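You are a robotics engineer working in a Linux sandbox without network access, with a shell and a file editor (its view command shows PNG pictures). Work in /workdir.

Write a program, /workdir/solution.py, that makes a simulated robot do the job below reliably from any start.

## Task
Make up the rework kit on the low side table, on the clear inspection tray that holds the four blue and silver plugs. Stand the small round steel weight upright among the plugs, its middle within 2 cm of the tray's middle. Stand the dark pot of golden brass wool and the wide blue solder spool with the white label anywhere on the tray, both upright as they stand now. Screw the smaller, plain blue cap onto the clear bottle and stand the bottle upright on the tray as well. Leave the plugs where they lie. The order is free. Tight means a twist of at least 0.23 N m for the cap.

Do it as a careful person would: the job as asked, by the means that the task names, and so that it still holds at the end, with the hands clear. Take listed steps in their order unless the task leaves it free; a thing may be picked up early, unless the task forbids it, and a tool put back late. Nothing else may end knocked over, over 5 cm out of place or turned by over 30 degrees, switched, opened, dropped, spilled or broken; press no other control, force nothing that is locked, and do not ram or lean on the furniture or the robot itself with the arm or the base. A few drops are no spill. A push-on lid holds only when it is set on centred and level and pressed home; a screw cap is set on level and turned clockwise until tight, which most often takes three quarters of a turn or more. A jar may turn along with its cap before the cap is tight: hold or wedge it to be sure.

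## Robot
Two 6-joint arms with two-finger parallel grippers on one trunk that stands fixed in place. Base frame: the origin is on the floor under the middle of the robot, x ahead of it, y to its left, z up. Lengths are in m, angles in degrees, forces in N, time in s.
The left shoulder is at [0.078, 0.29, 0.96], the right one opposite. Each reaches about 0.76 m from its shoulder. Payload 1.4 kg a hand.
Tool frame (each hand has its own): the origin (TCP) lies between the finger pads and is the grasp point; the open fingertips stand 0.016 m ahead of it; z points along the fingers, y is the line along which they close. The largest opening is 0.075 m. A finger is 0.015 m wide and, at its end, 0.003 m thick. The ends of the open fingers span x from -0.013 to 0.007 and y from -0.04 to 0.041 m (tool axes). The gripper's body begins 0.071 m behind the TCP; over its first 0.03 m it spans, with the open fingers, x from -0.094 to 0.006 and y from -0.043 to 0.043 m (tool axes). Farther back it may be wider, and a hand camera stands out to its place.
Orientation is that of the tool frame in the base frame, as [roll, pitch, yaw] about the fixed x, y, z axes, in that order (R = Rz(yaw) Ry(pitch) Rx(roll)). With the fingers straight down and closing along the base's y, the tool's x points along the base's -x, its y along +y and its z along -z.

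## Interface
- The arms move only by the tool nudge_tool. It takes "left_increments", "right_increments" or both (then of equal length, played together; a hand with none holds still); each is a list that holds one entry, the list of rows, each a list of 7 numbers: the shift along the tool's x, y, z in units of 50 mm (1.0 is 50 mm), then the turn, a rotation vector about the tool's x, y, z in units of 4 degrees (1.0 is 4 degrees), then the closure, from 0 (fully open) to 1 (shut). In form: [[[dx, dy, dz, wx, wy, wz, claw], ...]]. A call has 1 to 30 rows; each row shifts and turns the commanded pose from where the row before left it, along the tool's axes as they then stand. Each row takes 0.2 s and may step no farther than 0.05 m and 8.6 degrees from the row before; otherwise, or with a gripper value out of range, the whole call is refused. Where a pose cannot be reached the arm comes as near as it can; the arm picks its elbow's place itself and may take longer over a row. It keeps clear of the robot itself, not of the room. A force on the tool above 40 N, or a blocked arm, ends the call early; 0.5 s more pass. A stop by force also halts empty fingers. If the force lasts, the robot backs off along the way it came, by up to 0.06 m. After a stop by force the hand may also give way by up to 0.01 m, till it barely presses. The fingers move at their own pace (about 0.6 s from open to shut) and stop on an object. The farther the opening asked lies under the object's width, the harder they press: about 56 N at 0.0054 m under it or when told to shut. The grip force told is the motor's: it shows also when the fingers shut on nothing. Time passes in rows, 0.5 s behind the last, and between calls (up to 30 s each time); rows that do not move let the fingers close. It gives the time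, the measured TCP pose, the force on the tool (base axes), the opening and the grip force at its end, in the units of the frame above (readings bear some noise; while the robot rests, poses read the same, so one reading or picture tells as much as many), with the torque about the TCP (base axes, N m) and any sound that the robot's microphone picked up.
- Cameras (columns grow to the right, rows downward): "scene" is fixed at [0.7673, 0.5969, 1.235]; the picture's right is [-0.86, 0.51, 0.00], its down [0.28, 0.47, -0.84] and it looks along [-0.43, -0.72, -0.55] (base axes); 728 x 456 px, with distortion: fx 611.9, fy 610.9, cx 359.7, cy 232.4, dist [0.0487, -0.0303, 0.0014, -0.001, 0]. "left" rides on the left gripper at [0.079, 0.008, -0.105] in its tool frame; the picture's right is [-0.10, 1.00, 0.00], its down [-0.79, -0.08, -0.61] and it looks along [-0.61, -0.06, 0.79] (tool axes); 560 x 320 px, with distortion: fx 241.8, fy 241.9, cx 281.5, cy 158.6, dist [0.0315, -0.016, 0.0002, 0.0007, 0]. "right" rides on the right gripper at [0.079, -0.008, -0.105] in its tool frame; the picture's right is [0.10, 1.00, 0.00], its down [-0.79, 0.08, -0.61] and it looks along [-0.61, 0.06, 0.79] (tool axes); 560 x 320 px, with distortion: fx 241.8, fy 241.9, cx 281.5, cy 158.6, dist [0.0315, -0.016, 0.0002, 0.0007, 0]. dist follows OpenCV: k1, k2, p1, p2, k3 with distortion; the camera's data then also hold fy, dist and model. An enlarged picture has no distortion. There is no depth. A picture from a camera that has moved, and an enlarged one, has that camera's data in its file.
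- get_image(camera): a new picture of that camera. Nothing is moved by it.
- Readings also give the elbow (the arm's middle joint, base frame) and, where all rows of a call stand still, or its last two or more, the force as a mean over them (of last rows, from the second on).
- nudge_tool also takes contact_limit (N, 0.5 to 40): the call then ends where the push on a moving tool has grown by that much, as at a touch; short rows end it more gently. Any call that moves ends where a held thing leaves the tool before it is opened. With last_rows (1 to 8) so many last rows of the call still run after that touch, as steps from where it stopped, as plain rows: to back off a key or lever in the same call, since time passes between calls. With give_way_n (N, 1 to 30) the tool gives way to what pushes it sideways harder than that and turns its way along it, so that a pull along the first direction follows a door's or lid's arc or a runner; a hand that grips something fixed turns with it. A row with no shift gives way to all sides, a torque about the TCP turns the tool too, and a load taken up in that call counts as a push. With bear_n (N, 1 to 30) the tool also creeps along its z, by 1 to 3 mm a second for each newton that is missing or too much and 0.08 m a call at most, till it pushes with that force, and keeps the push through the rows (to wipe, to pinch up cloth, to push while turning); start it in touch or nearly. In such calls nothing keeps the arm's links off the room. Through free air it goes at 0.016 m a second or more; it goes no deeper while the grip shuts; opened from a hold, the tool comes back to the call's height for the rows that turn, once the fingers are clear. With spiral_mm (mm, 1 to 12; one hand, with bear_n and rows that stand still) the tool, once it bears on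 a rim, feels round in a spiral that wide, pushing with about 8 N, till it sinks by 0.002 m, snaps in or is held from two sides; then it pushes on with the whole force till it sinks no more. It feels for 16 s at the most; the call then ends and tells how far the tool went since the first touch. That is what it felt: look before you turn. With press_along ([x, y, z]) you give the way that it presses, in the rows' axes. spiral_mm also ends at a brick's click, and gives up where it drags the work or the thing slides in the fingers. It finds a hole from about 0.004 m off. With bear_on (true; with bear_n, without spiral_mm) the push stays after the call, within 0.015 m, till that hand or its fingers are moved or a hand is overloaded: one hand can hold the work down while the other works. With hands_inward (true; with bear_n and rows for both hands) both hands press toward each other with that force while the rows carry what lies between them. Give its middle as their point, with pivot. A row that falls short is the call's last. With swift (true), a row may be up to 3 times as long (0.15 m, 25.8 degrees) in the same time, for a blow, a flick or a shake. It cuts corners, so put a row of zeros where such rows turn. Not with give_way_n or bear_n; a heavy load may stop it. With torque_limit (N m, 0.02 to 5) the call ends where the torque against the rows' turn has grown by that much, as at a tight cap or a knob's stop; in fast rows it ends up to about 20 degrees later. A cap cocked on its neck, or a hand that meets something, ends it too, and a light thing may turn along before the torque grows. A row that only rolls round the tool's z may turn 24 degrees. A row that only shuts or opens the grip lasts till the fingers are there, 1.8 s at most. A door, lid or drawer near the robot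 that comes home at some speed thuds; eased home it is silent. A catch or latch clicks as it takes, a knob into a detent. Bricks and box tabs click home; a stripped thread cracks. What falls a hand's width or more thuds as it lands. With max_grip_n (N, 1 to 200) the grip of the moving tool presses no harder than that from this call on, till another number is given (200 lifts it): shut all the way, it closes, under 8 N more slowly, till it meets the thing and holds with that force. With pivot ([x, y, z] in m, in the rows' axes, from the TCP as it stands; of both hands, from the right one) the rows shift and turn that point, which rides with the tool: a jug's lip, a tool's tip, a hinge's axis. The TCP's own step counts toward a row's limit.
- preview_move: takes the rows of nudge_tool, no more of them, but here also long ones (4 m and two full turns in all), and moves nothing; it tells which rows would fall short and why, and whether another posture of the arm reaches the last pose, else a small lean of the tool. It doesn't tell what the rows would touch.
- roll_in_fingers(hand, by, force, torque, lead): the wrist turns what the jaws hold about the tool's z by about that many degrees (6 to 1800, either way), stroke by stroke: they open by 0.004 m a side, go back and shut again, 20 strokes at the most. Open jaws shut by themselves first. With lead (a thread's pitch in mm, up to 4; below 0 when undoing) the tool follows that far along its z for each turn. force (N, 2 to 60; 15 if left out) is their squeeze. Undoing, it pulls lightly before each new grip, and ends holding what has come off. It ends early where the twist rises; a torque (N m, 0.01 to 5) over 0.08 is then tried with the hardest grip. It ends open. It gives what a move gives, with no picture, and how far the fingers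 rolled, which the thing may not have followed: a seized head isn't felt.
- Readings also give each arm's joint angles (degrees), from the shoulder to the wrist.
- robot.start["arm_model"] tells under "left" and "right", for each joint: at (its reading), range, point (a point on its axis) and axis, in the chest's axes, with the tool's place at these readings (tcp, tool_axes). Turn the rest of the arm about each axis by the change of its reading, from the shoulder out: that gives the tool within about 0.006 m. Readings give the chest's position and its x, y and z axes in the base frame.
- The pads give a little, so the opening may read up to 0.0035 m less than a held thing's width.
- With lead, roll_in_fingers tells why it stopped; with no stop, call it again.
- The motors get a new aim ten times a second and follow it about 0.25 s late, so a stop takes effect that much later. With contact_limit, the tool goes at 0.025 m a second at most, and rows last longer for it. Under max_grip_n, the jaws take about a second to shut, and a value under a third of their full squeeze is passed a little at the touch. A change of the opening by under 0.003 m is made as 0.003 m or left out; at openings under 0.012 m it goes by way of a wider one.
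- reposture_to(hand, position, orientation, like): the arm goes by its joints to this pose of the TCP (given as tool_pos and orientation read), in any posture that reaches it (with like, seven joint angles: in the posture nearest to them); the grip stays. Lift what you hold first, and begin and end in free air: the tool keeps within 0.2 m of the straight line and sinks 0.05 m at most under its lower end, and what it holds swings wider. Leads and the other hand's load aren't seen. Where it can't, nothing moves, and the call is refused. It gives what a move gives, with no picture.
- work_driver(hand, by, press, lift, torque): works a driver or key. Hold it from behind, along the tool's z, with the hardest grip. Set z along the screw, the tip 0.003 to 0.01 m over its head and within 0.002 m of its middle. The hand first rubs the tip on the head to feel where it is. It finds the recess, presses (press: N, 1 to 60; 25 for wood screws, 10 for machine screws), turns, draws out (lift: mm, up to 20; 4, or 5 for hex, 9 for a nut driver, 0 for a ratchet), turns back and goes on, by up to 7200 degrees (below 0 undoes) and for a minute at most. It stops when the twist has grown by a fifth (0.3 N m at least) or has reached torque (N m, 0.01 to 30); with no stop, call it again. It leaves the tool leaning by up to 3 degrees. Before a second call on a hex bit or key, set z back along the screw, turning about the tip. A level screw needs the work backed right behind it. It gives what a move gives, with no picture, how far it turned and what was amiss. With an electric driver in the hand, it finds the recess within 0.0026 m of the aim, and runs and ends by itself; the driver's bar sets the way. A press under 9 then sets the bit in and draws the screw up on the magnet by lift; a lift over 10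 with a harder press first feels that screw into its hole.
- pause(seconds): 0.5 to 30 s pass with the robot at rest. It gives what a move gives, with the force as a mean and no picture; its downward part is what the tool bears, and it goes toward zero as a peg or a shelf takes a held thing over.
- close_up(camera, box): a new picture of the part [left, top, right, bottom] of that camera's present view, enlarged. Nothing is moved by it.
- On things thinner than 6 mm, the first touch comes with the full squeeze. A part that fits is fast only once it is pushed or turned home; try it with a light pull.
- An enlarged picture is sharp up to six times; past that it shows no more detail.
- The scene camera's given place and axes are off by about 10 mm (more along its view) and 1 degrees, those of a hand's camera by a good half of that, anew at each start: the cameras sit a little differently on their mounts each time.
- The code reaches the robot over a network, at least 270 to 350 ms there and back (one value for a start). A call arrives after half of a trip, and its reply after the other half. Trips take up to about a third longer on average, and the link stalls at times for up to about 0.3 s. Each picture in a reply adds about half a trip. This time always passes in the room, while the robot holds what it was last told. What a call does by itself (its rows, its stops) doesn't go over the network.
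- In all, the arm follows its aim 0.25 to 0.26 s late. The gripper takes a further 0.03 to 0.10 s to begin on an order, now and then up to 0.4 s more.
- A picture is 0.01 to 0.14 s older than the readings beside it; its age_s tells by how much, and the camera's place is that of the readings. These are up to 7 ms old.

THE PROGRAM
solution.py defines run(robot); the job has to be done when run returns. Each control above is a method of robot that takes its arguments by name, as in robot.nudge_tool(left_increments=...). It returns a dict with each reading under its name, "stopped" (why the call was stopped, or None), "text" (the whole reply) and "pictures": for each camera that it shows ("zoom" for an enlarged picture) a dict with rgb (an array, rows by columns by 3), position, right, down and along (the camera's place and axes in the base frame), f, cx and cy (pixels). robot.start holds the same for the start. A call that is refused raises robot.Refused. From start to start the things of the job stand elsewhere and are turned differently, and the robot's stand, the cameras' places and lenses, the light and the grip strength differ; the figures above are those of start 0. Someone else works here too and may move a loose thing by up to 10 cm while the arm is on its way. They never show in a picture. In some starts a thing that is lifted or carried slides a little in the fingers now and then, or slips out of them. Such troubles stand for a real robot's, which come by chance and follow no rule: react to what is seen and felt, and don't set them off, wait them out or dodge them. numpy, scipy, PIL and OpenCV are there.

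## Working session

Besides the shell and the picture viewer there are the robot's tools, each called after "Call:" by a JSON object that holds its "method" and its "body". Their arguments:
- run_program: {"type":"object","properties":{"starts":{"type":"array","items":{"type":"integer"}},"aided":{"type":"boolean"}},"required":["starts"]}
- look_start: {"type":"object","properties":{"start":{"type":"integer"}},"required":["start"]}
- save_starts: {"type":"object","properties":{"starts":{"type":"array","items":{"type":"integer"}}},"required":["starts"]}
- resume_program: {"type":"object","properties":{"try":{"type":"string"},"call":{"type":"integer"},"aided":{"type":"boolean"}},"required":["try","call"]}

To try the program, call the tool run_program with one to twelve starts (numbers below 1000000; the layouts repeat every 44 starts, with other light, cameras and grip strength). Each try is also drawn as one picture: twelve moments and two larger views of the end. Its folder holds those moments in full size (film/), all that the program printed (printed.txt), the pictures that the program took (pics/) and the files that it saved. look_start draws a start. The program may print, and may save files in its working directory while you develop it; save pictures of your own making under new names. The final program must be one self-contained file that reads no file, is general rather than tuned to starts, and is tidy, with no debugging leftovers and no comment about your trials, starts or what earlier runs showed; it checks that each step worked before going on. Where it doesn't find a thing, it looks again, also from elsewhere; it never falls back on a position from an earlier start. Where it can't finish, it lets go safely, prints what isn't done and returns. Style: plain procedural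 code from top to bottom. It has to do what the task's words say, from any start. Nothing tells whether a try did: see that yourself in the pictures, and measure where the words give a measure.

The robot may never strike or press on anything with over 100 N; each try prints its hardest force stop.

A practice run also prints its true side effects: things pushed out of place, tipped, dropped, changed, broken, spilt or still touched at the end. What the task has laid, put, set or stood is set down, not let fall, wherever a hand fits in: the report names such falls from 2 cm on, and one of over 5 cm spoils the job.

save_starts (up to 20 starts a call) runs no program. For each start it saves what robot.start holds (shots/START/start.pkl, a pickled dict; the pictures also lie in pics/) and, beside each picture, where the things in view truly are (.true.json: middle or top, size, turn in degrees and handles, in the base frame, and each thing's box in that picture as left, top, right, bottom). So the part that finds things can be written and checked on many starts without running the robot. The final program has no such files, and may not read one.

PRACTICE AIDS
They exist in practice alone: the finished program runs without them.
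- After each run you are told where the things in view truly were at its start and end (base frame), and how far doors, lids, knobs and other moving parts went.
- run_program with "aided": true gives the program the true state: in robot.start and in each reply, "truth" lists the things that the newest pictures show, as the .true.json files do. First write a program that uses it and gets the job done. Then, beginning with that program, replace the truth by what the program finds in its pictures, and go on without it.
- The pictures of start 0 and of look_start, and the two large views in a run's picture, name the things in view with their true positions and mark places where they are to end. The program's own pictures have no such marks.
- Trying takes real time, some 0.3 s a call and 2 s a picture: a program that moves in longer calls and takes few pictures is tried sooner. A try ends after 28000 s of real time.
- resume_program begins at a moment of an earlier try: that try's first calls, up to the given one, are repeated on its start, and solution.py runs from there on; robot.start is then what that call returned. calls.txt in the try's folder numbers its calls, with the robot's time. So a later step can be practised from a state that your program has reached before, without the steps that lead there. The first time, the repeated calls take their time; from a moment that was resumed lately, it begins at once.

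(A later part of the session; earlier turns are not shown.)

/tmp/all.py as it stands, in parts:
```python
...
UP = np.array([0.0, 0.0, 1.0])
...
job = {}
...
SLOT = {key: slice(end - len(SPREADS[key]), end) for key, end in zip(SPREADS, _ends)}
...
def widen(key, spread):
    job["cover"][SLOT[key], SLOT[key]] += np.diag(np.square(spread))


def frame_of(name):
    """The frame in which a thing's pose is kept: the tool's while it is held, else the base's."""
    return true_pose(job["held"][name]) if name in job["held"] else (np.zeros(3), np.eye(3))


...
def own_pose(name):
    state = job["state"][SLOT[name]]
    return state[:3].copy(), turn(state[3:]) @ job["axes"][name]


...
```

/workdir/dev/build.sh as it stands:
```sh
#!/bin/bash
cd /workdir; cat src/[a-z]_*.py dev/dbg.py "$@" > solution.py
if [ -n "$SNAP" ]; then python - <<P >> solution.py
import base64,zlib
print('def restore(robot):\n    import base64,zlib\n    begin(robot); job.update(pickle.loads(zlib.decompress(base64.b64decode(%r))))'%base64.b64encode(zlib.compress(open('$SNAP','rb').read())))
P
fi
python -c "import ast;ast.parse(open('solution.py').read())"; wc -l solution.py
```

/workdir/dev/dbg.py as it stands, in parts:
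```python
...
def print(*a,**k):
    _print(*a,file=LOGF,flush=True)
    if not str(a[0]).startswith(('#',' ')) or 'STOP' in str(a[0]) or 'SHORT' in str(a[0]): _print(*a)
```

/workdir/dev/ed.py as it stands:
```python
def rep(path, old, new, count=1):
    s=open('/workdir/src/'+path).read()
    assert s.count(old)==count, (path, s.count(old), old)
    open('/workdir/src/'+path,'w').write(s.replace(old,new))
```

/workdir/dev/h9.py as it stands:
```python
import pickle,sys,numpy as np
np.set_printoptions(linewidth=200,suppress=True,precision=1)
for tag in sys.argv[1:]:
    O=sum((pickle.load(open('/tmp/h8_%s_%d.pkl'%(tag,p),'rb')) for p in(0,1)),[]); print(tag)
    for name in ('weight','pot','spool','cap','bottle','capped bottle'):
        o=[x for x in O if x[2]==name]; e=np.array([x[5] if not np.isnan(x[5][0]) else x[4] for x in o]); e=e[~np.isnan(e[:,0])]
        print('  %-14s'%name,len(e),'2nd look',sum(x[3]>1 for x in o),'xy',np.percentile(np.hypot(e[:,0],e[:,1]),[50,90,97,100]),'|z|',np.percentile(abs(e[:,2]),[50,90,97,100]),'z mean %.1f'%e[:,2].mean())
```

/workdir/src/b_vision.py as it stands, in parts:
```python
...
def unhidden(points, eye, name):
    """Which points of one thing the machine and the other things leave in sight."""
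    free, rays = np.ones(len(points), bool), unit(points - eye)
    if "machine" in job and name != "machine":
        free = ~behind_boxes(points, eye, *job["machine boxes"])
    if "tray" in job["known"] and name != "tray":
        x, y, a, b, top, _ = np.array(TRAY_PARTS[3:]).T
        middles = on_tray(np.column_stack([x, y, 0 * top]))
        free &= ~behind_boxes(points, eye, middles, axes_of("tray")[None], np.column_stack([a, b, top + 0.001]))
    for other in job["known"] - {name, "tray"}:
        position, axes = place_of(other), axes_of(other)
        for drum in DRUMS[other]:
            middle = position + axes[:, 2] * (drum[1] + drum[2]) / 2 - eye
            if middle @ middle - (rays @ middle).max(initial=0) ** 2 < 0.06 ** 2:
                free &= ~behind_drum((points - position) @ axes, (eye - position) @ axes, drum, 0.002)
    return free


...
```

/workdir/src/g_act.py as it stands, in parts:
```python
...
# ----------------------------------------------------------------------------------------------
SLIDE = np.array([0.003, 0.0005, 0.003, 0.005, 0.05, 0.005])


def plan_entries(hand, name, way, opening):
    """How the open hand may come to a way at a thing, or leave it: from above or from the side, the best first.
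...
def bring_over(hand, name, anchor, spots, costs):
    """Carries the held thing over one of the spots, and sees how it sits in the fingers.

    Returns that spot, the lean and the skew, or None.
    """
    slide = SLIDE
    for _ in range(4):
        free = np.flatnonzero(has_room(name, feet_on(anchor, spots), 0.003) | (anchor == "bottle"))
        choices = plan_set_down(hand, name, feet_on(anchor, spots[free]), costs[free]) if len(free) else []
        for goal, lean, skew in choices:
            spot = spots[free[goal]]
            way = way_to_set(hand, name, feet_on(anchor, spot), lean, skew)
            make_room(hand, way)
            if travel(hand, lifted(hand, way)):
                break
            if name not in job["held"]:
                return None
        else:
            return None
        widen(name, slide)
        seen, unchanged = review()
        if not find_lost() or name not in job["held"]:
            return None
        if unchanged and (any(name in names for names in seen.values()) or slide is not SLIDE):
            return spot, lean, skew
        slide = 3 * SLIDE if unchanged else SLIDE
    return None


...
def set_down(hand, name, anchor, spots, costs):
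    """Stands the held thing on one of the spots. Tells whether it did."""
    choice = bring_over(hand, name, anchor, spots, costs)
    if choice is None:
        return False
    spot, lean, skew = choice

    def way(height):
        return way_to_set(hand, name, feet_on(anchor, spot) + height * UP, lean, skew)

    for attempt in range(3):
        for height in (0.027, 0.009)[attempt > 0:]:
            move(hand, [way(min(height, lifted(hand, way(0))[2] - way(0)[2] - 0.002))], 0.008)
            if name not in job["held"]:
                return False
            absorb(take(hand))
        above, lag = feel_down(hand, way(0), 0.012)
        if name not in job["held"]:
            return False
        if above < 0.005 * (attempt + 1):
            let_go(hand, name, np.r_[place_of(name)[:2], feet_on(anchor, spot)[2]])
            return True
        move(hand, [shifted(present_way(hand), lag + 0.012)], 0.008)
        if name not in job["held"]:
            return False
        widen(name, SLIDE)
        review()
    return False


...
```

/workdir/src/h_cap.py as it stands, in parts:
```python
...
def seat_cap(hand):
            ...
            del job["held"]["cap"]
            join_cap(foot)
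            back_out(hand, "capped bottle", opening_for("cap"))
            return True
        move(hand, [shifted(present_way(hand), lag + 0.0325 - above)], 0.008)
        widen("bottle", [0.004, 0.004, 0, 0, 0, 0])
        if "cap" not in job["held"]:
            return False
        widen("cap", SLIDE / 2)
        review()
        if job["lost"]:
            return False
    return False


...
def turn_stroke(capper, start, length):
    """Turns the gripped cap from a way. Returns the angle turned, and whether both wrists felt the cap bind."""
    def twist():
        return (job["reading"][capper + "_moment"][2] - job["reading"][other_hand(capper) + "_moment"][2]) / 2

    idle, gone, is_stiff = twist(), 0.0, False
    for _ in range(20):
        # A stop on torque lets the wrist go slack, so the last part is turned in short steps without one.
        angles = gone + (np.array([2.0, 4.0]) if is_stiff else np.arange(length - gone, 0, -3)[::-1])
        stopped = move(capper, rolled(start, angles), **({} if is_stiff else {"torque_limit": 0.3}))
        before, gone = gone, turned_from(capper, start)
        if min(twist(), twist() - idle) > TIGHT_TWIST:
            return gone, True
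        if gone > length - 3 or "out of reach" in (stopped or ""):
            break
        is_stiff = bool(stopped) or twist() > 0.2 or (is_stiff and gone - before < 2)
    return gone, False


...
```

```bash
cd /workdir/dev && export OMP_NUM_THREADS=1 OPENBLAS_NUM_THREADS=1; time ( (OLD=O python h8.py old 9 0; python h8.py a 9 0) & (OLD=O python h8.py old 9 1; python h8.py a 9 1); wait ); python h9.py oldO_9 a_9; python - <<'E'
import pickle,numpy as np
np.set_printoptions(suppress=True,precision=0)
for tag in('a_0',):
  for p in(0,1):
    for x in pickle.load(open('/tmp/h8_%s_%d.pkl'%(tag,p),'rb')):
        if x[2] in('weight','pot','spool') and (np.linalg.norm(x[5])>7 or np.linalg.norm(x[4])>7): print(tag,x)
E
```

```text
oldO_9
  weight         74 2nd look 2 xy [ 2.8  6.6  9.3 12.1] |z| [ 1.   5.6 10.7 14.6] z mean 0.9
  pot            75 2nd look 3 xy [ 2.7  5.5  6.6 17.4] |z| [0.7 2.  7.1 8.2] z mean 0.8
  spool          38 2nd look 0 xy [2.9 4.6 5.7 8.1] |z| [0.6 1.3 1.5 2. ] z mean -0.1
  cap            38 2nd look 0 xy [0.9 1.3 2.2 4.5] |z| [0.6 1.3 1.9 5.8] z mean -0.2
  bottle         24 2nd look 0 xy [ 3.5  8.5 13.5 15.6] |z| [1.7 4.2 6.5 7.1] z mean 2.1
  capped bottle  38 2nd look 0 xy [3.5 6.2 6.8 7.4] |z| [1.6 5.9 7.3 8.3] z mean -1.0
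a_9
  weight         74 2nd look 14 xy [ 3.1  6.6  8.5 12.9] |z| [ 0.9  7.4 10.8 13.4] z mean 1.6
  pot            75 2nd look 0 xy [2.8 5.6 6.9 9.9] |z| [0.6 1.4 1.8 2.5] z mean 0.3
  spool          38 2nd look 0 xy [2.7 4.4 5.7 7.4] |z| [0.5 1.3 1.5 2. ] z mean -0.0
  cap            38 2nd look 1 xy [0.8 1.4 4.2 4.6] |z| [0.6 1.4 4.7 6.1] z mean 0.1
  bottle         24 2nd look 0 xy [ 3.2  8.6 13.6 14.9] |z| [1.9 6.3 6.6 7.2] z mean 2.7
  capped bottle  38 2nd look 0 xy [3.7 6.3 6.9 7.3] |z| [1.6 6.5 7.5 8.7] z mean -0.4
a_0 ('030_start4', 25, 'weight', 1, array([10.,  3., -1.]), array([ 8.,  2., -6.]), np.float64(64.45915599211884))
a_0 ('030_start7', 23, 'weight', 1, array([ 7., -2., -3.]), array([ 7., -1., -2.]), np.float64(42.67890778638266))
a_0 ('033_start17', 58, 'pot', 1, array([ 4., -5., -2.]), array([ 5., -6., -1.]), np.float64(55.81675597429262))
a_0 ('034_start50', 24, 'weight', 1, array([ 7.,  2., -5.]), array([ 6., -0., -4.]), np.float64(40.266950084057065))
a_0 ('034_start53', 46, 'weight', 1, array([  1.,   1., -12.]), array([ 5.,  0., -1.]), np.float64(59.09937474750607))
a_0 ('039_start115', 66, 'weight', 1, array([ 5.,  1., -3.]), array([12.,  1., -0.]), np.float64(53.39190470250454))
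a_0 ('043_start130', 59, 'pot', 1, array([ 7., -6., -2.]), array([ 7., -7., -1.]), np.float64(49.40828050307678))
a_0 ('030_start17', 23, 'weight', 1, array([ 5., -3., -3.]), array([ 6., -4., -2.]), np.float64(50.20348942253885))
a_0 ('034_start54', 23, 'weight', 1, array([ 5., -1., -2.]), array([ 7., -0., -2.]), np.float64(59.16586331844933))
a_0 ('038_start103', 35, 'weight', 1, array([ -2.,   0., -10.]), array([-2., -1., -9.]), np.float64(48.828080063754555))
a_0 ('038_start109', 25, 'weight', 1, array([ 4.,  0., -6.]), array([ 5.,  2., -1.]), np.float64(57.22580838943803))
a_0 ('039_start117', 25, 'weight', 1, array([ 5., -6., -2.]), array([ 7., -7., -0.]), np.float64(51.05814160492615))
a_0 ('039_start117', 93, 'spool', 1, array([6., 2., 0.]), array([ 7.,  2., -1.]), np.float64(45.176166424582625))
a_0 ('043_start124', 24, 'weight', 1, array([ 6., -4., -3.]), array([ 6., -2., -4.]), np.float64(46.38047797997104))
real	6m2.524s
user	11m33.898s
sys	0m5.448s
```

```bash
cd /workdir/dev && python - <<'E'
from ed import rep
rep('g_act.py','''SLIDE = np.array([0.003, 0.0005, 0.003, 0.005, 0.05, 0.005])


''','''SMALL_SLIDE, LARGE_SLIDE = 0.002, 0.006


def allow_slide(name, depth):
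    """A held thing may have slid down in the fingers by about this much, and have swung a little between them."""
    down, across, still = -UP @ frame_of(name)[1], np.array([0.0, 1.0, 0.0]), np.zeros(3)
    motions = np.array([np.r_[depth * down, still], np.r_[0.001 * np.cross(down, across), still],
                        0.02 * np.r_[np.cross(across, own_pose(name)[0]), across]])
    job["cover"][SLOT[name], SLOT[name]] += motions.T @ motions


''')
rep('g_act.py','''    slide = SLIDE
''','''    slide = SMALL_SLIDE
''')
rep('g_act.py','''        widen(name, slide)
''','''        allow_slide(name, slide)
''')
rep('g_act.py','''or slide is not SLIDE):''','''or slide == LARGE_SLIDE):''')
rep('g_act.py','''        slide = 3 * SLIDE if unchanged else SLIDE''','''        slide = LARGE_SLIDE if unchanged else SMALL_SLIDE''')
rep('g_act.py','''        widen(name, SLIDE)
''','''        allow_slide(name, LARGE_SLIDE)
''')
rep('h_cap.py','''        widen("cap", SLIDE / 2)''','''        allow_slide("cap", SMALL_SLIDE)''')
rep('b_vision.py','''"""Which points of one thing the machine and the other things leave in sight."""''','''"""Which points of one thing the machine, the tray's rim and plugs, and the other things leave in sight."""''')
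E
grep -n "SLIDE" ../src/*.py; cut -c1-200 ../runs/043_start125/log.txt | sed -n '/seat_cap/,$p' | grep -v "travel.*True\|find_lost" | head -70
```

```text
../src/g_act.py:6:SMALL_SLIDE, LARGE_SLIDE = 0.002, 0.006
../src/g_act.py:128:    slide = SMALL_SLIDE
../src/g_act.py:146:        if unchanged and (any(name in names for names in seen.values()) or slide == LARGE_SLIDE):
../src/g_act.py:148:        slide = LARGE_SLIDE if unchanged else SMALL_SLIDE
../src/g_act.py:185:        allow_slide(name, LARGE_SLIDE)
../src/h_cap.py:62:        allow_slide("cap", SMALL_SLIDE)
#215-232 seat_cap(right) -> True 3s 
#201-232 do_step(cap) -> True 5s 
#235-238 review() -> True s:Bpstw l:Bpstw r:Bstw 0s spo[-4  2  0] pot[-3  4  0] wei[-4  3  0] cap[-1  4  0] tra[-4  3 -1]
#243 search weight 3 views reach 0.12 -> 0.62 [674.1 -15.9 670. ] lean 0 0s
#240-243 review() -> True s:Bpstw l:B r:Bstw 1s spo[-4  2  0] pot[-3  4  0] wei[-4  3  0] cap[-1  4  0] tra[-4  3 -1]
#238-243 come_over(left capped bottle [402. -94. 734. -49.  76.]) -> [48.  0.] 1s 
#243-250 go_in(left capped bottle [ -3.   3.  73. -49.  76.]) -> True 1s 
#257 search weight 3 views reach 0.12 -> 0.42 [674.1 -15.7 670. ] lean 0 0s
#254-257 review() -> True s:Bpstw l:Bpt r:Bpst 1s spo[-4  2  0] pot[-3  4  0] wei[-4  3  0] cap[-2  2  0] tra[-4  4 -1]
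#251-257 come_over(right capped bottle [405. -97. 799. -20.   0.]) -> [28.  0.] 2s 
#257-263 go_in(right capped bottle [  0.   0. 139. -20.   0.]) -> True 0s 
#265   turned 0 twist 0.08 -0.09 False
#264-265 turn_stroke(right [407. -96. 799. -20.   0.]) -> 60 False 0s 
#269   turned 60 twist 0.14 -0.07 False
#268-269 turn_stroke(right [407. -96. 799. -20.   0.]) -> 59 False 0s 
#273   turned 119 twist 0.08 0.00 False
#272-273 turn_stroke(right [407. -96. 799. -20.   0.]) -> 60 False 0s 
#279   turned 179 twist 0.10 -0.07 False
#278-279 turn_stroke(right [407. -96. 799. -20.   0.]) -> 59 False 0s 
#285   turned 238 twist 0.13 0.00 False
#284-285 turn_stroke(right [407. -96. 799. -20.   0.]) -> 60 False 0s 
#289   turned 297 twist 0.12 -0.11 False
#288-289 turn_stroke(right [407. -96. 799. -20.   0.]) -> 60 False 0s 
#293   turned 357 twist 0.27 -0.16 False
#292-293 turn_stroke(right [407. -96. 799. -20.   0.]) -> 58 False 0s 
#299   turned 415 twist 1.54 -1.64 False
#298-299 turn_stroke(right [407. -96. 799. -20.   0.]) -> 49 True 0s 
#300   turned 464 twist 0.95 -1.15 False
#238-311 tighten() -> False 7s 
#238-311 do_step(cap) -> False 7s 
#313-316 review() -> True s:Bpstw l:Bpstw r:Bpstw 1s spo[-4  2  0] pot[-3  4  0] wei[-4  3  0] cap[-1  3  0] tra[-4  4 -1]
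#322 search weight 3 views reach 0.12 -> 0.57 [674.3 -15.8 670. ] lean 0 0s
#319-322 review() -> True s:Bpstw l:B r:Bpstw 1s spo[-4  2  0] pot[-3  4  0] wei[-4  3  0] cap[-1  3 -1] tra[-4  4 -1]
#316-322 come_over(left capped bottle [391. -86. 742. -24.  80.]) -> [39.  0.] 1s 
#326 SHORT left  row 1 (row 1: the arm would meet the robot's body; short by 0.007 m and 0.0 degrees)
#322-326 go_in(left capped bottle [ -4.   1.  82. -24.  80.]) -> False 0s 
#316-328 tighten() -> False 2s 
#316-328 do_step(cap) -> False 2s 
#330-333 review() -> True s:Bpstw l:Bpstw r:Bpstw 1s spo[-4  2  0] pot[-3  4  0] wei[-4  3  0] cap[-1  3 -1] tra[-3  4 -1]
#339 search weight 3 views reach 0.12 -> 0.55 [674.3 -15.8 670. ] lean 0 0s
#336-339 review() -> True s:Bpstw l:B r:Bpstw 1s spo[-4  2  0] pot[-3  4  0] wei[-4  3  0] cap[-1  3 -1] tra[-3  4 -1]
#333-339 come_over(left capped bottle [391. -85. 732. -38.  76.]) -> [48.  0.] 1s 
#339-345 go_in(left capped bottle [ -4.   2.  73. -38.  76.]) -> True 1s 
#349-352 review() -> True s:Bpstw l:Btw r:Bpstw 0s spo[-4  2  0] pot[-3  4  0] wei[-4  3  0] cap[-2  3 -1] tra[-4  3 -1]
#346-352 come_over(right capped bottle [395. -88. 797.  -8.   0.]) -> [28.  0.] 1s 
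#352-357 go_in(right capped bottle [  0.   0. 139.  -8.   0.]) -> True 0s 
#361   turned 464 twist -0.06 0.06 True
#362   turned 464 twist 0.49 -0.32 False
#363   turned 464 twist 0.82 -0.71 False
#360-363 turn_stroke(right [393. -88. 797.  -8.   0.]) -> 3 True 0s 
#364   turned 467 twist 0.19 -0.27 False
#369   turned 467 twist 0.00 0.05 True
#370   turned 467 twist 0.48 -0.39 False
#371   turned 467 twist 0.88 -0.70 False
#368-371 turn_stroke(right [393. -88. 797.  -8.   0.]) -> 3 True 0s 
#372   turned 470 twist 0.10 -0.22 False
The cap binds at over 0.5 N m after 470 degrees.
#333-378 tighten() -> True 5s 
#333-378 do_step(cap) -> True 5s 
#381-384 review() -> True s:Bpstw l:Bpstw r:Bstw 1s spo[-4  2  0] pot[-3  4  0] wei[-4  3  0] cap[ 0  4 -2] tra[-4  3 -1]
#384-384 plan_carry(capped bottle) -> left [392. -91. 792. -50.  56.] None 1s 
#386-389 review() -> True s:Bpstw l:Bp r:Bst 1s spo[-4  2  0] pot[-3  4  0] wei[-4  3  0] cap[ 0  4 -2] tra[-4  3 -1]
#384-389 come_over(left capped bottle [392. -91. 792. -50.  56.]) -> [28.  0.] 1s 
#389-394 go_in(left capped bottle [  0.   0. 134. -50.  56.]) -> True 1s 
#384-396 take_up(left capped bottle [392. -91. 792. -50.  56.]) -> True 2s 
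#401 search weight 3 views reach 0.12 -> 0.59 [680.2 -16.  670. ] lean 0 0s
#398-401 review() -> True s:Bptw l:B r:Bstw 1s spo[-4  2  0] pot[-3  3  0] wei[-4  3  0] cap[-8  0 -1] tra[-3  3 -1]
#413 touch -1.1 9.3 capped bottle est [55.7 95.4  3.1] true [53. 95.  5.] F [-2.3, 1.3, 0.2]
#396-415 set_down(left capped bottle tray) -> True 3s 
#384-415 do_step(capped bottle) -> True 6s 
```

```bash
cd /workdir && python - <<'E'
import glob,re
out=[]
for f in sorted(glob.glob('runs/0[34]*/log.txt')):
    L=[l.split() for l in open(f) if ' turned ' in l and ' twist ' in l]
    L=[(int(l[2]),(float(l[4])-float(l[5]))/2,l[6]) for l in L]
    k=next((i for i,l in enumerate(L) if l[2]=='True' or l[1]>.5),None)
    if k: out.append((L[k][0],f.split('/')[1],'prev %d %.2f |'%L[k-1][:2],' '.join('%.2f%s'%(l[1],l[2][0]) for l in L[k:k+5]),'end',L[-1][0]))
for o in sorted(out): print(*o)
E
```

```text
59 033_start24 prev 30 0.12 | 0.01T 0.03T 0.01T 0.03T 0.00T end 4415
118 033_start13 prev 88 0.07 | -0.03T 0.00T -0.04T -0.01T 0.00T end 3212
177 039_start119 prev 147 0.09 | -0.07T 0.06F 0.07F 0.08F 0.06F end 437
236 030_start3 prev 197 0.07 | -0.01T 0.10F 0.07F -0.01T 0.09F end 542
359 030_start37 prev 299 0.07 | -0.09T 0.32F 0.32F 0.41F 0.43F end 433
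391 035_start13 prev 352 0.10 | -0.11T 0.32F 0.39F 0.42F -0.03T end 435
391 038_start110 prev 352 0.07 | -0.14T 0.32F 0.42F 0.42F -0.03T end 437
393 034_start50 prev 354 0.05 | -0.12T 0.27F 0.35F 0.39F -0.08T end 439
393 035_start44 prev 354 0.06 | -0.12T 0.29F 0.38F 0.38F 0.41F end 435
394 043_start127 prev 355 0.05 | -0.10T 0.34F 0.42F 0.46F -0.01T end 436
395 030_start17 prev 356 0.07 | -0.15T 0.28F 0.34F 0.41F 0.41F end 443
395 030_start24 prev 356 0.06 | -0.06T 0.33F 0.36F 0.53F -0.04F end 435
395 033_start7 prev 356 0.08 | 0.02T 0.48F 0.96F 0.43F 0.03T end 435
396 033_start39 prev 356 0.10 | -0.12T 0.31F 0.39F 0.41F -0.11T end 443
406 043_start126 prev 377 0.15 | -0.10T 0.28F 0.32F 0.36F 0.41F end 433
408 038_start109 prev 379 0.09 | -0.08T 0.32F 0.38F 0.40F 0.48F end 437
408 043_start130 prev 379 0.11 | -0.04T 0.32F 0.39F 0.40F 0.62F end 436
409 033_start16 prev 380 0.15 | -0.10T 0.39F 0.38F 0.76F 0.27F end 438
409 038_start105 prev 380 0.18 | -0.11T 0.41F 0.43F 0.80F 0.28F end 436
409 038_start111 prev 380 0.18 | -0.17T 0.29F 0.41F 0.41F 0.67F end 435
409 039_start117 prev 381 0.22 | -0.08T 0.35F 0.42F 0.45F 0.73F end 432
410 033_start11 prev 382 0.18 | 0.78F 0.21F 0.02T 0.42F 0.89F end 438
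410 038_start104 prev 382 0.15 | -0.07T 0.43F 0.42F 0.63F 0.14F end 435
410 039_start122 prev 381 0.13 | -0.12T 0.30F 0.39F 0.45F 0.49F end 439
411 033_start12 prev 383 0.18 | -0.11T 0.30F 0.32F 0.42F 0.38F end 436
411 033_start21 prev 382 0.21 | -0.06T 0.30F 0.41F 0.40F 0.58F end 437
411 033_start41 prev 381 0.07 | -0.10T 0.27F 0.39F 0.42F 0.58F end 441
411 038_start100 prev 382 0.17 | -0.12T 0.33F 0.40F 0.40F 0.73F end 438
411 039_start114 prev 382 0.15 | -0.07T 0.34F 0.42F 0.43F 0.65F end 437
411 043_start164 prev 353 0.15 | -0.10T 0.33F 0.41F 0.40F 0.63F end 436
412 033_start17 prev 383 0.12 | 0.59F 0.07F -0.04T 0.48F 0.74F end 440
412 035_start46 prev 354 0.12 | -0.08T 0.28F 0.32F 0.40F 0.42F end 437
412 039_start116 prev 384 0.23 | -0.08T 0.35F 0.38F 0.44F 0.85F end 437
412 039_start123 prev 383 0.17 | -0.10T 0.34F 0.37F 0.41F 0.60F end 434
412 043_start124 prev 383 0.14 | -0.11T 0.28F 0.38F 0.42F 0.49F end 443
413 030_start39 prev 384 0.17 | -0.07T 0.34F 0.40F 0.39F 0.49F end 441
413 033_start38 prev 383 0.15 | -0.07T 0.27F 0.32F 0.39F 0.36F end 442
413 034_start45 prev 355 0.18 | -0.06T 0.29F 0.36F 0.40F 0.42F end 435
413 043_start120 prev 355 0.23 | -0.08T 0.22F 0.33F 0.37F 0.41F end 437
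413 043_start129 prev 355 0.18 | -0.04T 0.30F 0.38F 0.42F 0.40F end 436
413 043_start252 prev 355 0.20 | -0.12T 0.36F 0.39F 0.41F 0.72F end 438
414 030_start15 prev 356 0.17 | -0.06T 0.35F 0.36F 0.41F 0.69F end 436
414 034_start44 prev 356 0.18 | -0.11T 0.31F 0.34F 0.42F 0.45F end 436
414 034_start46 prev 355 0.20 | -0.06T 0.27F 0.34F 0.39F 0.41F end 436
414 034_start52 prev 356 0.24 | -0.10T 0.24F 0.35F 0.41F 0.42F end 436
414 035_start45 prev 355 0.17 | -0.03T 0.29F 0.32F 0.40F 0.50F end 437
414 038_start101 prev 356 0.19 | -0.07T 0.33F 0.40F 0.48F 0.87F end 436
414 038_start102 prev 355 0.21 | -0.14T 0.28F 0.47F 0.78F 0.32F end 436
414 038_start106 prev 356 0.16 | -0.13T 0.30F 0.46F 0.43F 0.76F end 438
414 039_start112 prev 355 0.17 | 1.69F 1.26F 0.03T 0.47F 0.81F end 465
414 039_start118 prev 355 0.20 | -0.06T 0.35F 0.39F 0.42F 0.66F end 437
414 043_start128 prev 356 0.28 | -0.10T 0.35F 0.41F 0.43F 0.54F end 431
414 043_start152 prev 357 0.24 | -0.03T 0.36F 0.37F 0.46F 0.61F end 435
415 033_start5 prev 357 0.26 | -0.03T 0.29F 0.42F 0.39F 0.63F end 435
415 034_start13 prev 357 0.24 | -0.06T 0.33F 0.35F 0.46F 0.43F end 435
415 034_start53 prev 357 0.23 | -0.01T 0.29F 0.39F 0.45F 0.57F end 435
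415 034_start54 prev 356 0.24 | -0.15T 0.29F 0.42F 0.69F 0.23F end 440
415 034_start62 prev 357 0.29 | -0.12T 0.27F 0.40F 0.39F 0.43F end 438
415 035_start62 prev 357 0.28 | -0.11T 0.25F 0.40F 0.41F 0.44F end 435
415 038_start103 prev 356 0.18 | -0.10T 0.32F 0.36F 0.40F 0.68F end 442
415 038_start107 prev 356 0.22 | -0.08T 0.35F 0.41F 0.42F 0.61F end 436
415 038_start108 prev 357 0.24 | -0.13T 0.27F 0.28F 0.34F 0.40F end 436
415 039_start113 prev 357 0.23 | -0.04T 0.32F 0.39F 0.33F 0.61F end 436
415 039_start115 prev 357 0.22 | -0.02T 0.30F 0.35F 0.43F 0.58F end 437
415 039_start121 prev 357 0.25 | -0.11T 0.38F 0.42F 0.43F 0.74F end 434
415 043_start125 prev 357 0.22 | 1.59F 1.05F -0.06T 0.41F 0.76F end 470
415 043_start131 prev 356 0.23 | -0.07T 0.39F 0.39F 0.42F 0.77F end 437
416 034_start49 prev 358 0.21 | -0.10T 0.35F 0.38F 0.41F 0.67F end 436
416 034_start58 prev 357 0.23 | -0.09T 0.34F 0.39F 0.43F 0.52F end 438
417 030_start4 prev 357 0.07 | -0.14T 0.35F 0.41F 0.48F 0.60F end 460
431 030_start20 prev 394 0.39 | 0.77F 0.22F end 433
433 034_start24 prev 403 0.44 | -0.03T 0.39F 0.83F 0.32F -0.03T end 438
```

```bash
cd /workdir/dev && python - <<'E'
from ed import rep
rep('h_cap.py','''    idle, gone, is_stiff = twist(), 0.0, False
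    for _ in range(20):
        # A stop on torque lets the wrist go slack, so the last part is turned in short steps without one.
''','''    idle, gone, is_stiff = twist(), 0.0, True
    for _ in range(20):
        # A stop on torque lets the wrist go slack, so where the cap may be stiff it is turned in short steps instead.
''')
E
cd ..; grep -n '.\{121,\}' src/*.py; cd dev; export OMP_NUM_THREADS=1 OPENBLAS_NUM_THREADS=1; cat q6.py q6s.py; grep -n "touch" ../runs/043_start130/log.txt ../runs/043_start127/log.txt | cut -c1-170
```

```text
# first locks on the start pictures
from load import *
import os, u
S=sorted(int(s) for s in os.listdir('/workdir/shots'))
if len(sys.argv)>2: S=list(map(int,sys.argv[1:]))
else: S=S[int(sys.argv[1])::2]
for s in S:
    d=start(s); fresh({k:v for k,v in d.items() if k!='pictures'}); T=tw(truth(s))
    views=[make_view(c,d['pictures'][c]) for c in CAMERAS]; cover_robot(views[0]); out=[]
    for name in ('tray','spool','pot','cap'):
        score,p,a=search_near(views[:1],name,WORKSPACE,.3 if name=='tray' else .36)
        if score>.05:
            put(name,p,a)
            if np.linalg.norm((p-T[name][0])[:2])>.045: out.append('WRONG %s %.2f'%(name,score))
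        else: out.append('no '+name)
    for v in views:
        absorb(v); c=v['camera']; ev=0; vis=0
        for n in job['known']:
            sc,sh,_=where_seen(v,n); ev+=sc-CHANCE[n]*min(sh/.6,1); vis+=min(sh/.6,1)
        errs=[]; pic=d['pictures'][c]; eye,ax,_=camera_pose(v); P=dict(pic,position=eye,right=ax[:,0],down=ax[:,1],along=ax[:,2])
        for t in json.load(open(f'/workdir/shots/{s}/pics/000_{c}.true.json'))['things']:
            n=NM.get(t['name']); b=np.array(t.get('box',[0,0,0,0]))
            if n in job['known'] and n!='tray' and b[0]>0 and b[1]>0 and b[2]<pic['rgb'].shape[1]-1 and b[3]<pic['rgb'].shape[0]-1:
                errs.append(np.linalg.norm(u.proj(P,place_of(n)+UP*half_height(n))-(b[:2]+b[2:])/2))
        out.append('%s %s ev %.2f vis %.1f err %s'%(c[0],''.join(n[0] for n in v['seen']) or '-',ev,vis,'%d'%np.median(errs) if errs else '?'))
    print(s,' | '.join(out),flush=True)
import re
rows=[]
for l in open('/tmp/l.txt'):
    s=l.split()[0]
    if 'WRONG' in l or 'no ' in l: print(l.strip())
    for m in re.finditer(r'([slr]) (\S+) ev (\S+) vis (\S+) err (\S+)',l): rows.append((float(m[3]),s,m[1],m[2],m[4],m[5]))
rows.sort(); print(len(rows),' ; '.join('%s%s %s ev%.2f v%s e%s'%(r[1],r[2],r[3],r[0],r[4],r[5]) for r in rows if r[0]<.5 or (r[5]!='?' and int(r[5])>6)))
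../runs/043_start130/log.txt:22:#36 touch -1.2 7.8 weight est [ 3.3 -2.4  8.8] true [-2. -2. 11.] F [-9.3, 5.5, 4.5]
../runs/043_start130/log.txt:38:#73 touch -2.4 9.0 pot est [ 37.3 105.9   1.6] true [ 29.  112.    4.5] F [-8.4, 1.8, 4.8]
../runs/043_start130/log.txt:56:#107 touch 7.1 16.2 spool est [-63.1  91.5  11.2] true [-66.  88.   6.] F [-6.7, -4.8, 3.0]
../runs/043_start130/log.txt:59:#121 touch 1.5 6.5 spool est [-64.8  89.7   5.6] true [-69.  88.   4.] F [2.0, 1.7, -1.6]
../runs/043_start130/log.txt:74:#157 touch -5.0 0.0 cap est [  8.3   3.1 120.5] true [  0.   0. 122.] F [-0.6, 0.4, 1.4]
../runs/043_start130/log.txt:147:#315 touch -4.6 8.8 capped bottle est [ -26.2 -108.7   -0.5] true [ -26. -108.    5.] F [-7.2, 4.6, 2.0]
../runs/043_start127/log.txt:23:#38 touch -2.6 8.2 weight est [4.5 1.5 7.4] true [ 2.  0. 10.] F [-12.9, -7.6, 6.1]
../runs/043_start127/log.txt:42:#74 touch 0.5 7.7 pot est [-47.1  96.7   4.4] true [-50.   98.    4.5] F [-5.7, 1.9, 3.7]
../runs/043_start127/log.txt:60:#109 touch 0.4 8.8 spool est [-45.  -95.5   4.7] true [-44. -97.   5.] F [-5.8, -2.7, 2.0]
../runs/043_start127/log.txt:78:#147 touch 4.6 16.1 bottle est [-183.7   86.     5.3] true [-193.   87.   -0.] F [-6.2, 2.2, 6.2]
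../runs/043_start127/log.txt:97:#184 touch -4.8 0.0 cap est [  6.    6.3 120.7] true [  0.   0. 122.] F [0.3, -0.2, 3.4]
../runs/043_start127/log.txt:167:#335 touch -0.4 6.7 capped bottle est [54.6 98.3  3.4] true [52. 99.  4.] F [-15.9, 2.5, 3.5]
```

```bash
cd /workdir/dev && export OMP_NUM_THREADS=1 OPENBLAS_NUM_THREADS=1; cp /tmp/l.txt /tmp/l_old.txt; python q6s.py | tail -3; time (python q6.py 0 > /tmp/l0.txt & python q6.py 1 > /tmp/l1.txt; wait); cat /tmp/l0.txt /tmp/l1.txt > /tmp/l.txt; python q6s.py
```

```text
0 
4 WRONG spool 0.26 | WRONG pot 0.35 | s cspt ev 1.40 vis 4.0 err 1 | l cspt ev 1.63 vis 4.0 err 0 | r cspt ev 1.34 vis 3.7 err 1
24 no tray | s csp ev 0.98 vis 3.0 err 0 | l cp ev 0.85 vis 2.3 err 3 | r csp ev 1.05 vis 2.8 err 1
156 WRONG tray 0.25 | s cspt ev 1.34 vis 4.0 err 1 | l cspt ev 1.22 vis 3.8 err 1 | r csp ev 1.23 vis 3.6 err 1
316 WRONG tray 0.48 | WRONG spool 0.35 | WRONG pot 0.37 | WRONG cap 0.37 | s cspt ev 1.69 vis 4.0 err 0 | l cspt ev 1.65 vis 4.0 err 0 | r cspt ev 1.61 vis 4.0 err 1
141 WRONG spool 0.30 | WRONG pot 0.34 | WRONG cap 0.40 | s cspt ev 1.68 vis 4.0 err 0 | l pt ev 0.91 vis 2.2 err 2 | r cspt ev 1.30 vis 3.6 err 1
200 WRONG tray 0.13 | WRONG pot 0.06 | s cst ev 0.92 vis 3.3 err 1 | l cst ev 0.25 vis 3.6 err 4 | r cs ev 0.25 vis 3.9 err 0
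303 no cap | s spt ev 1.35 vis 3.0 err 1 | l spt ev 1.13 vis 2.7 err 1 | r spt ev 1.00 vis 2.6 err 2
312 315l - ev-0.41 v2.4 e17 ; 21l - ev-0.32 v2.0 e? ; 323l - ev-0.18 v1.0 e? ; 152l - ev-0.09 v1.0 e? ; 252l - ev-0.06 v1.0 e? ; 120l - ev0.19 v0.9 e? ; 200l cst ev0.25 v3.6 e4 ; 200r cs ev0.25 v3.9 e0 ; 208l - ev0.26 v1.0 e? ; 164l - ev0.29 v1.0 e? ; 6l cpt ev1.02 v2.5 e8
real	2m52.705s
user	5m35.690s
sys	0m2.297s
```

```bash
cd /workdir && dev/build.sh
```

```text
2264 solution.py
```

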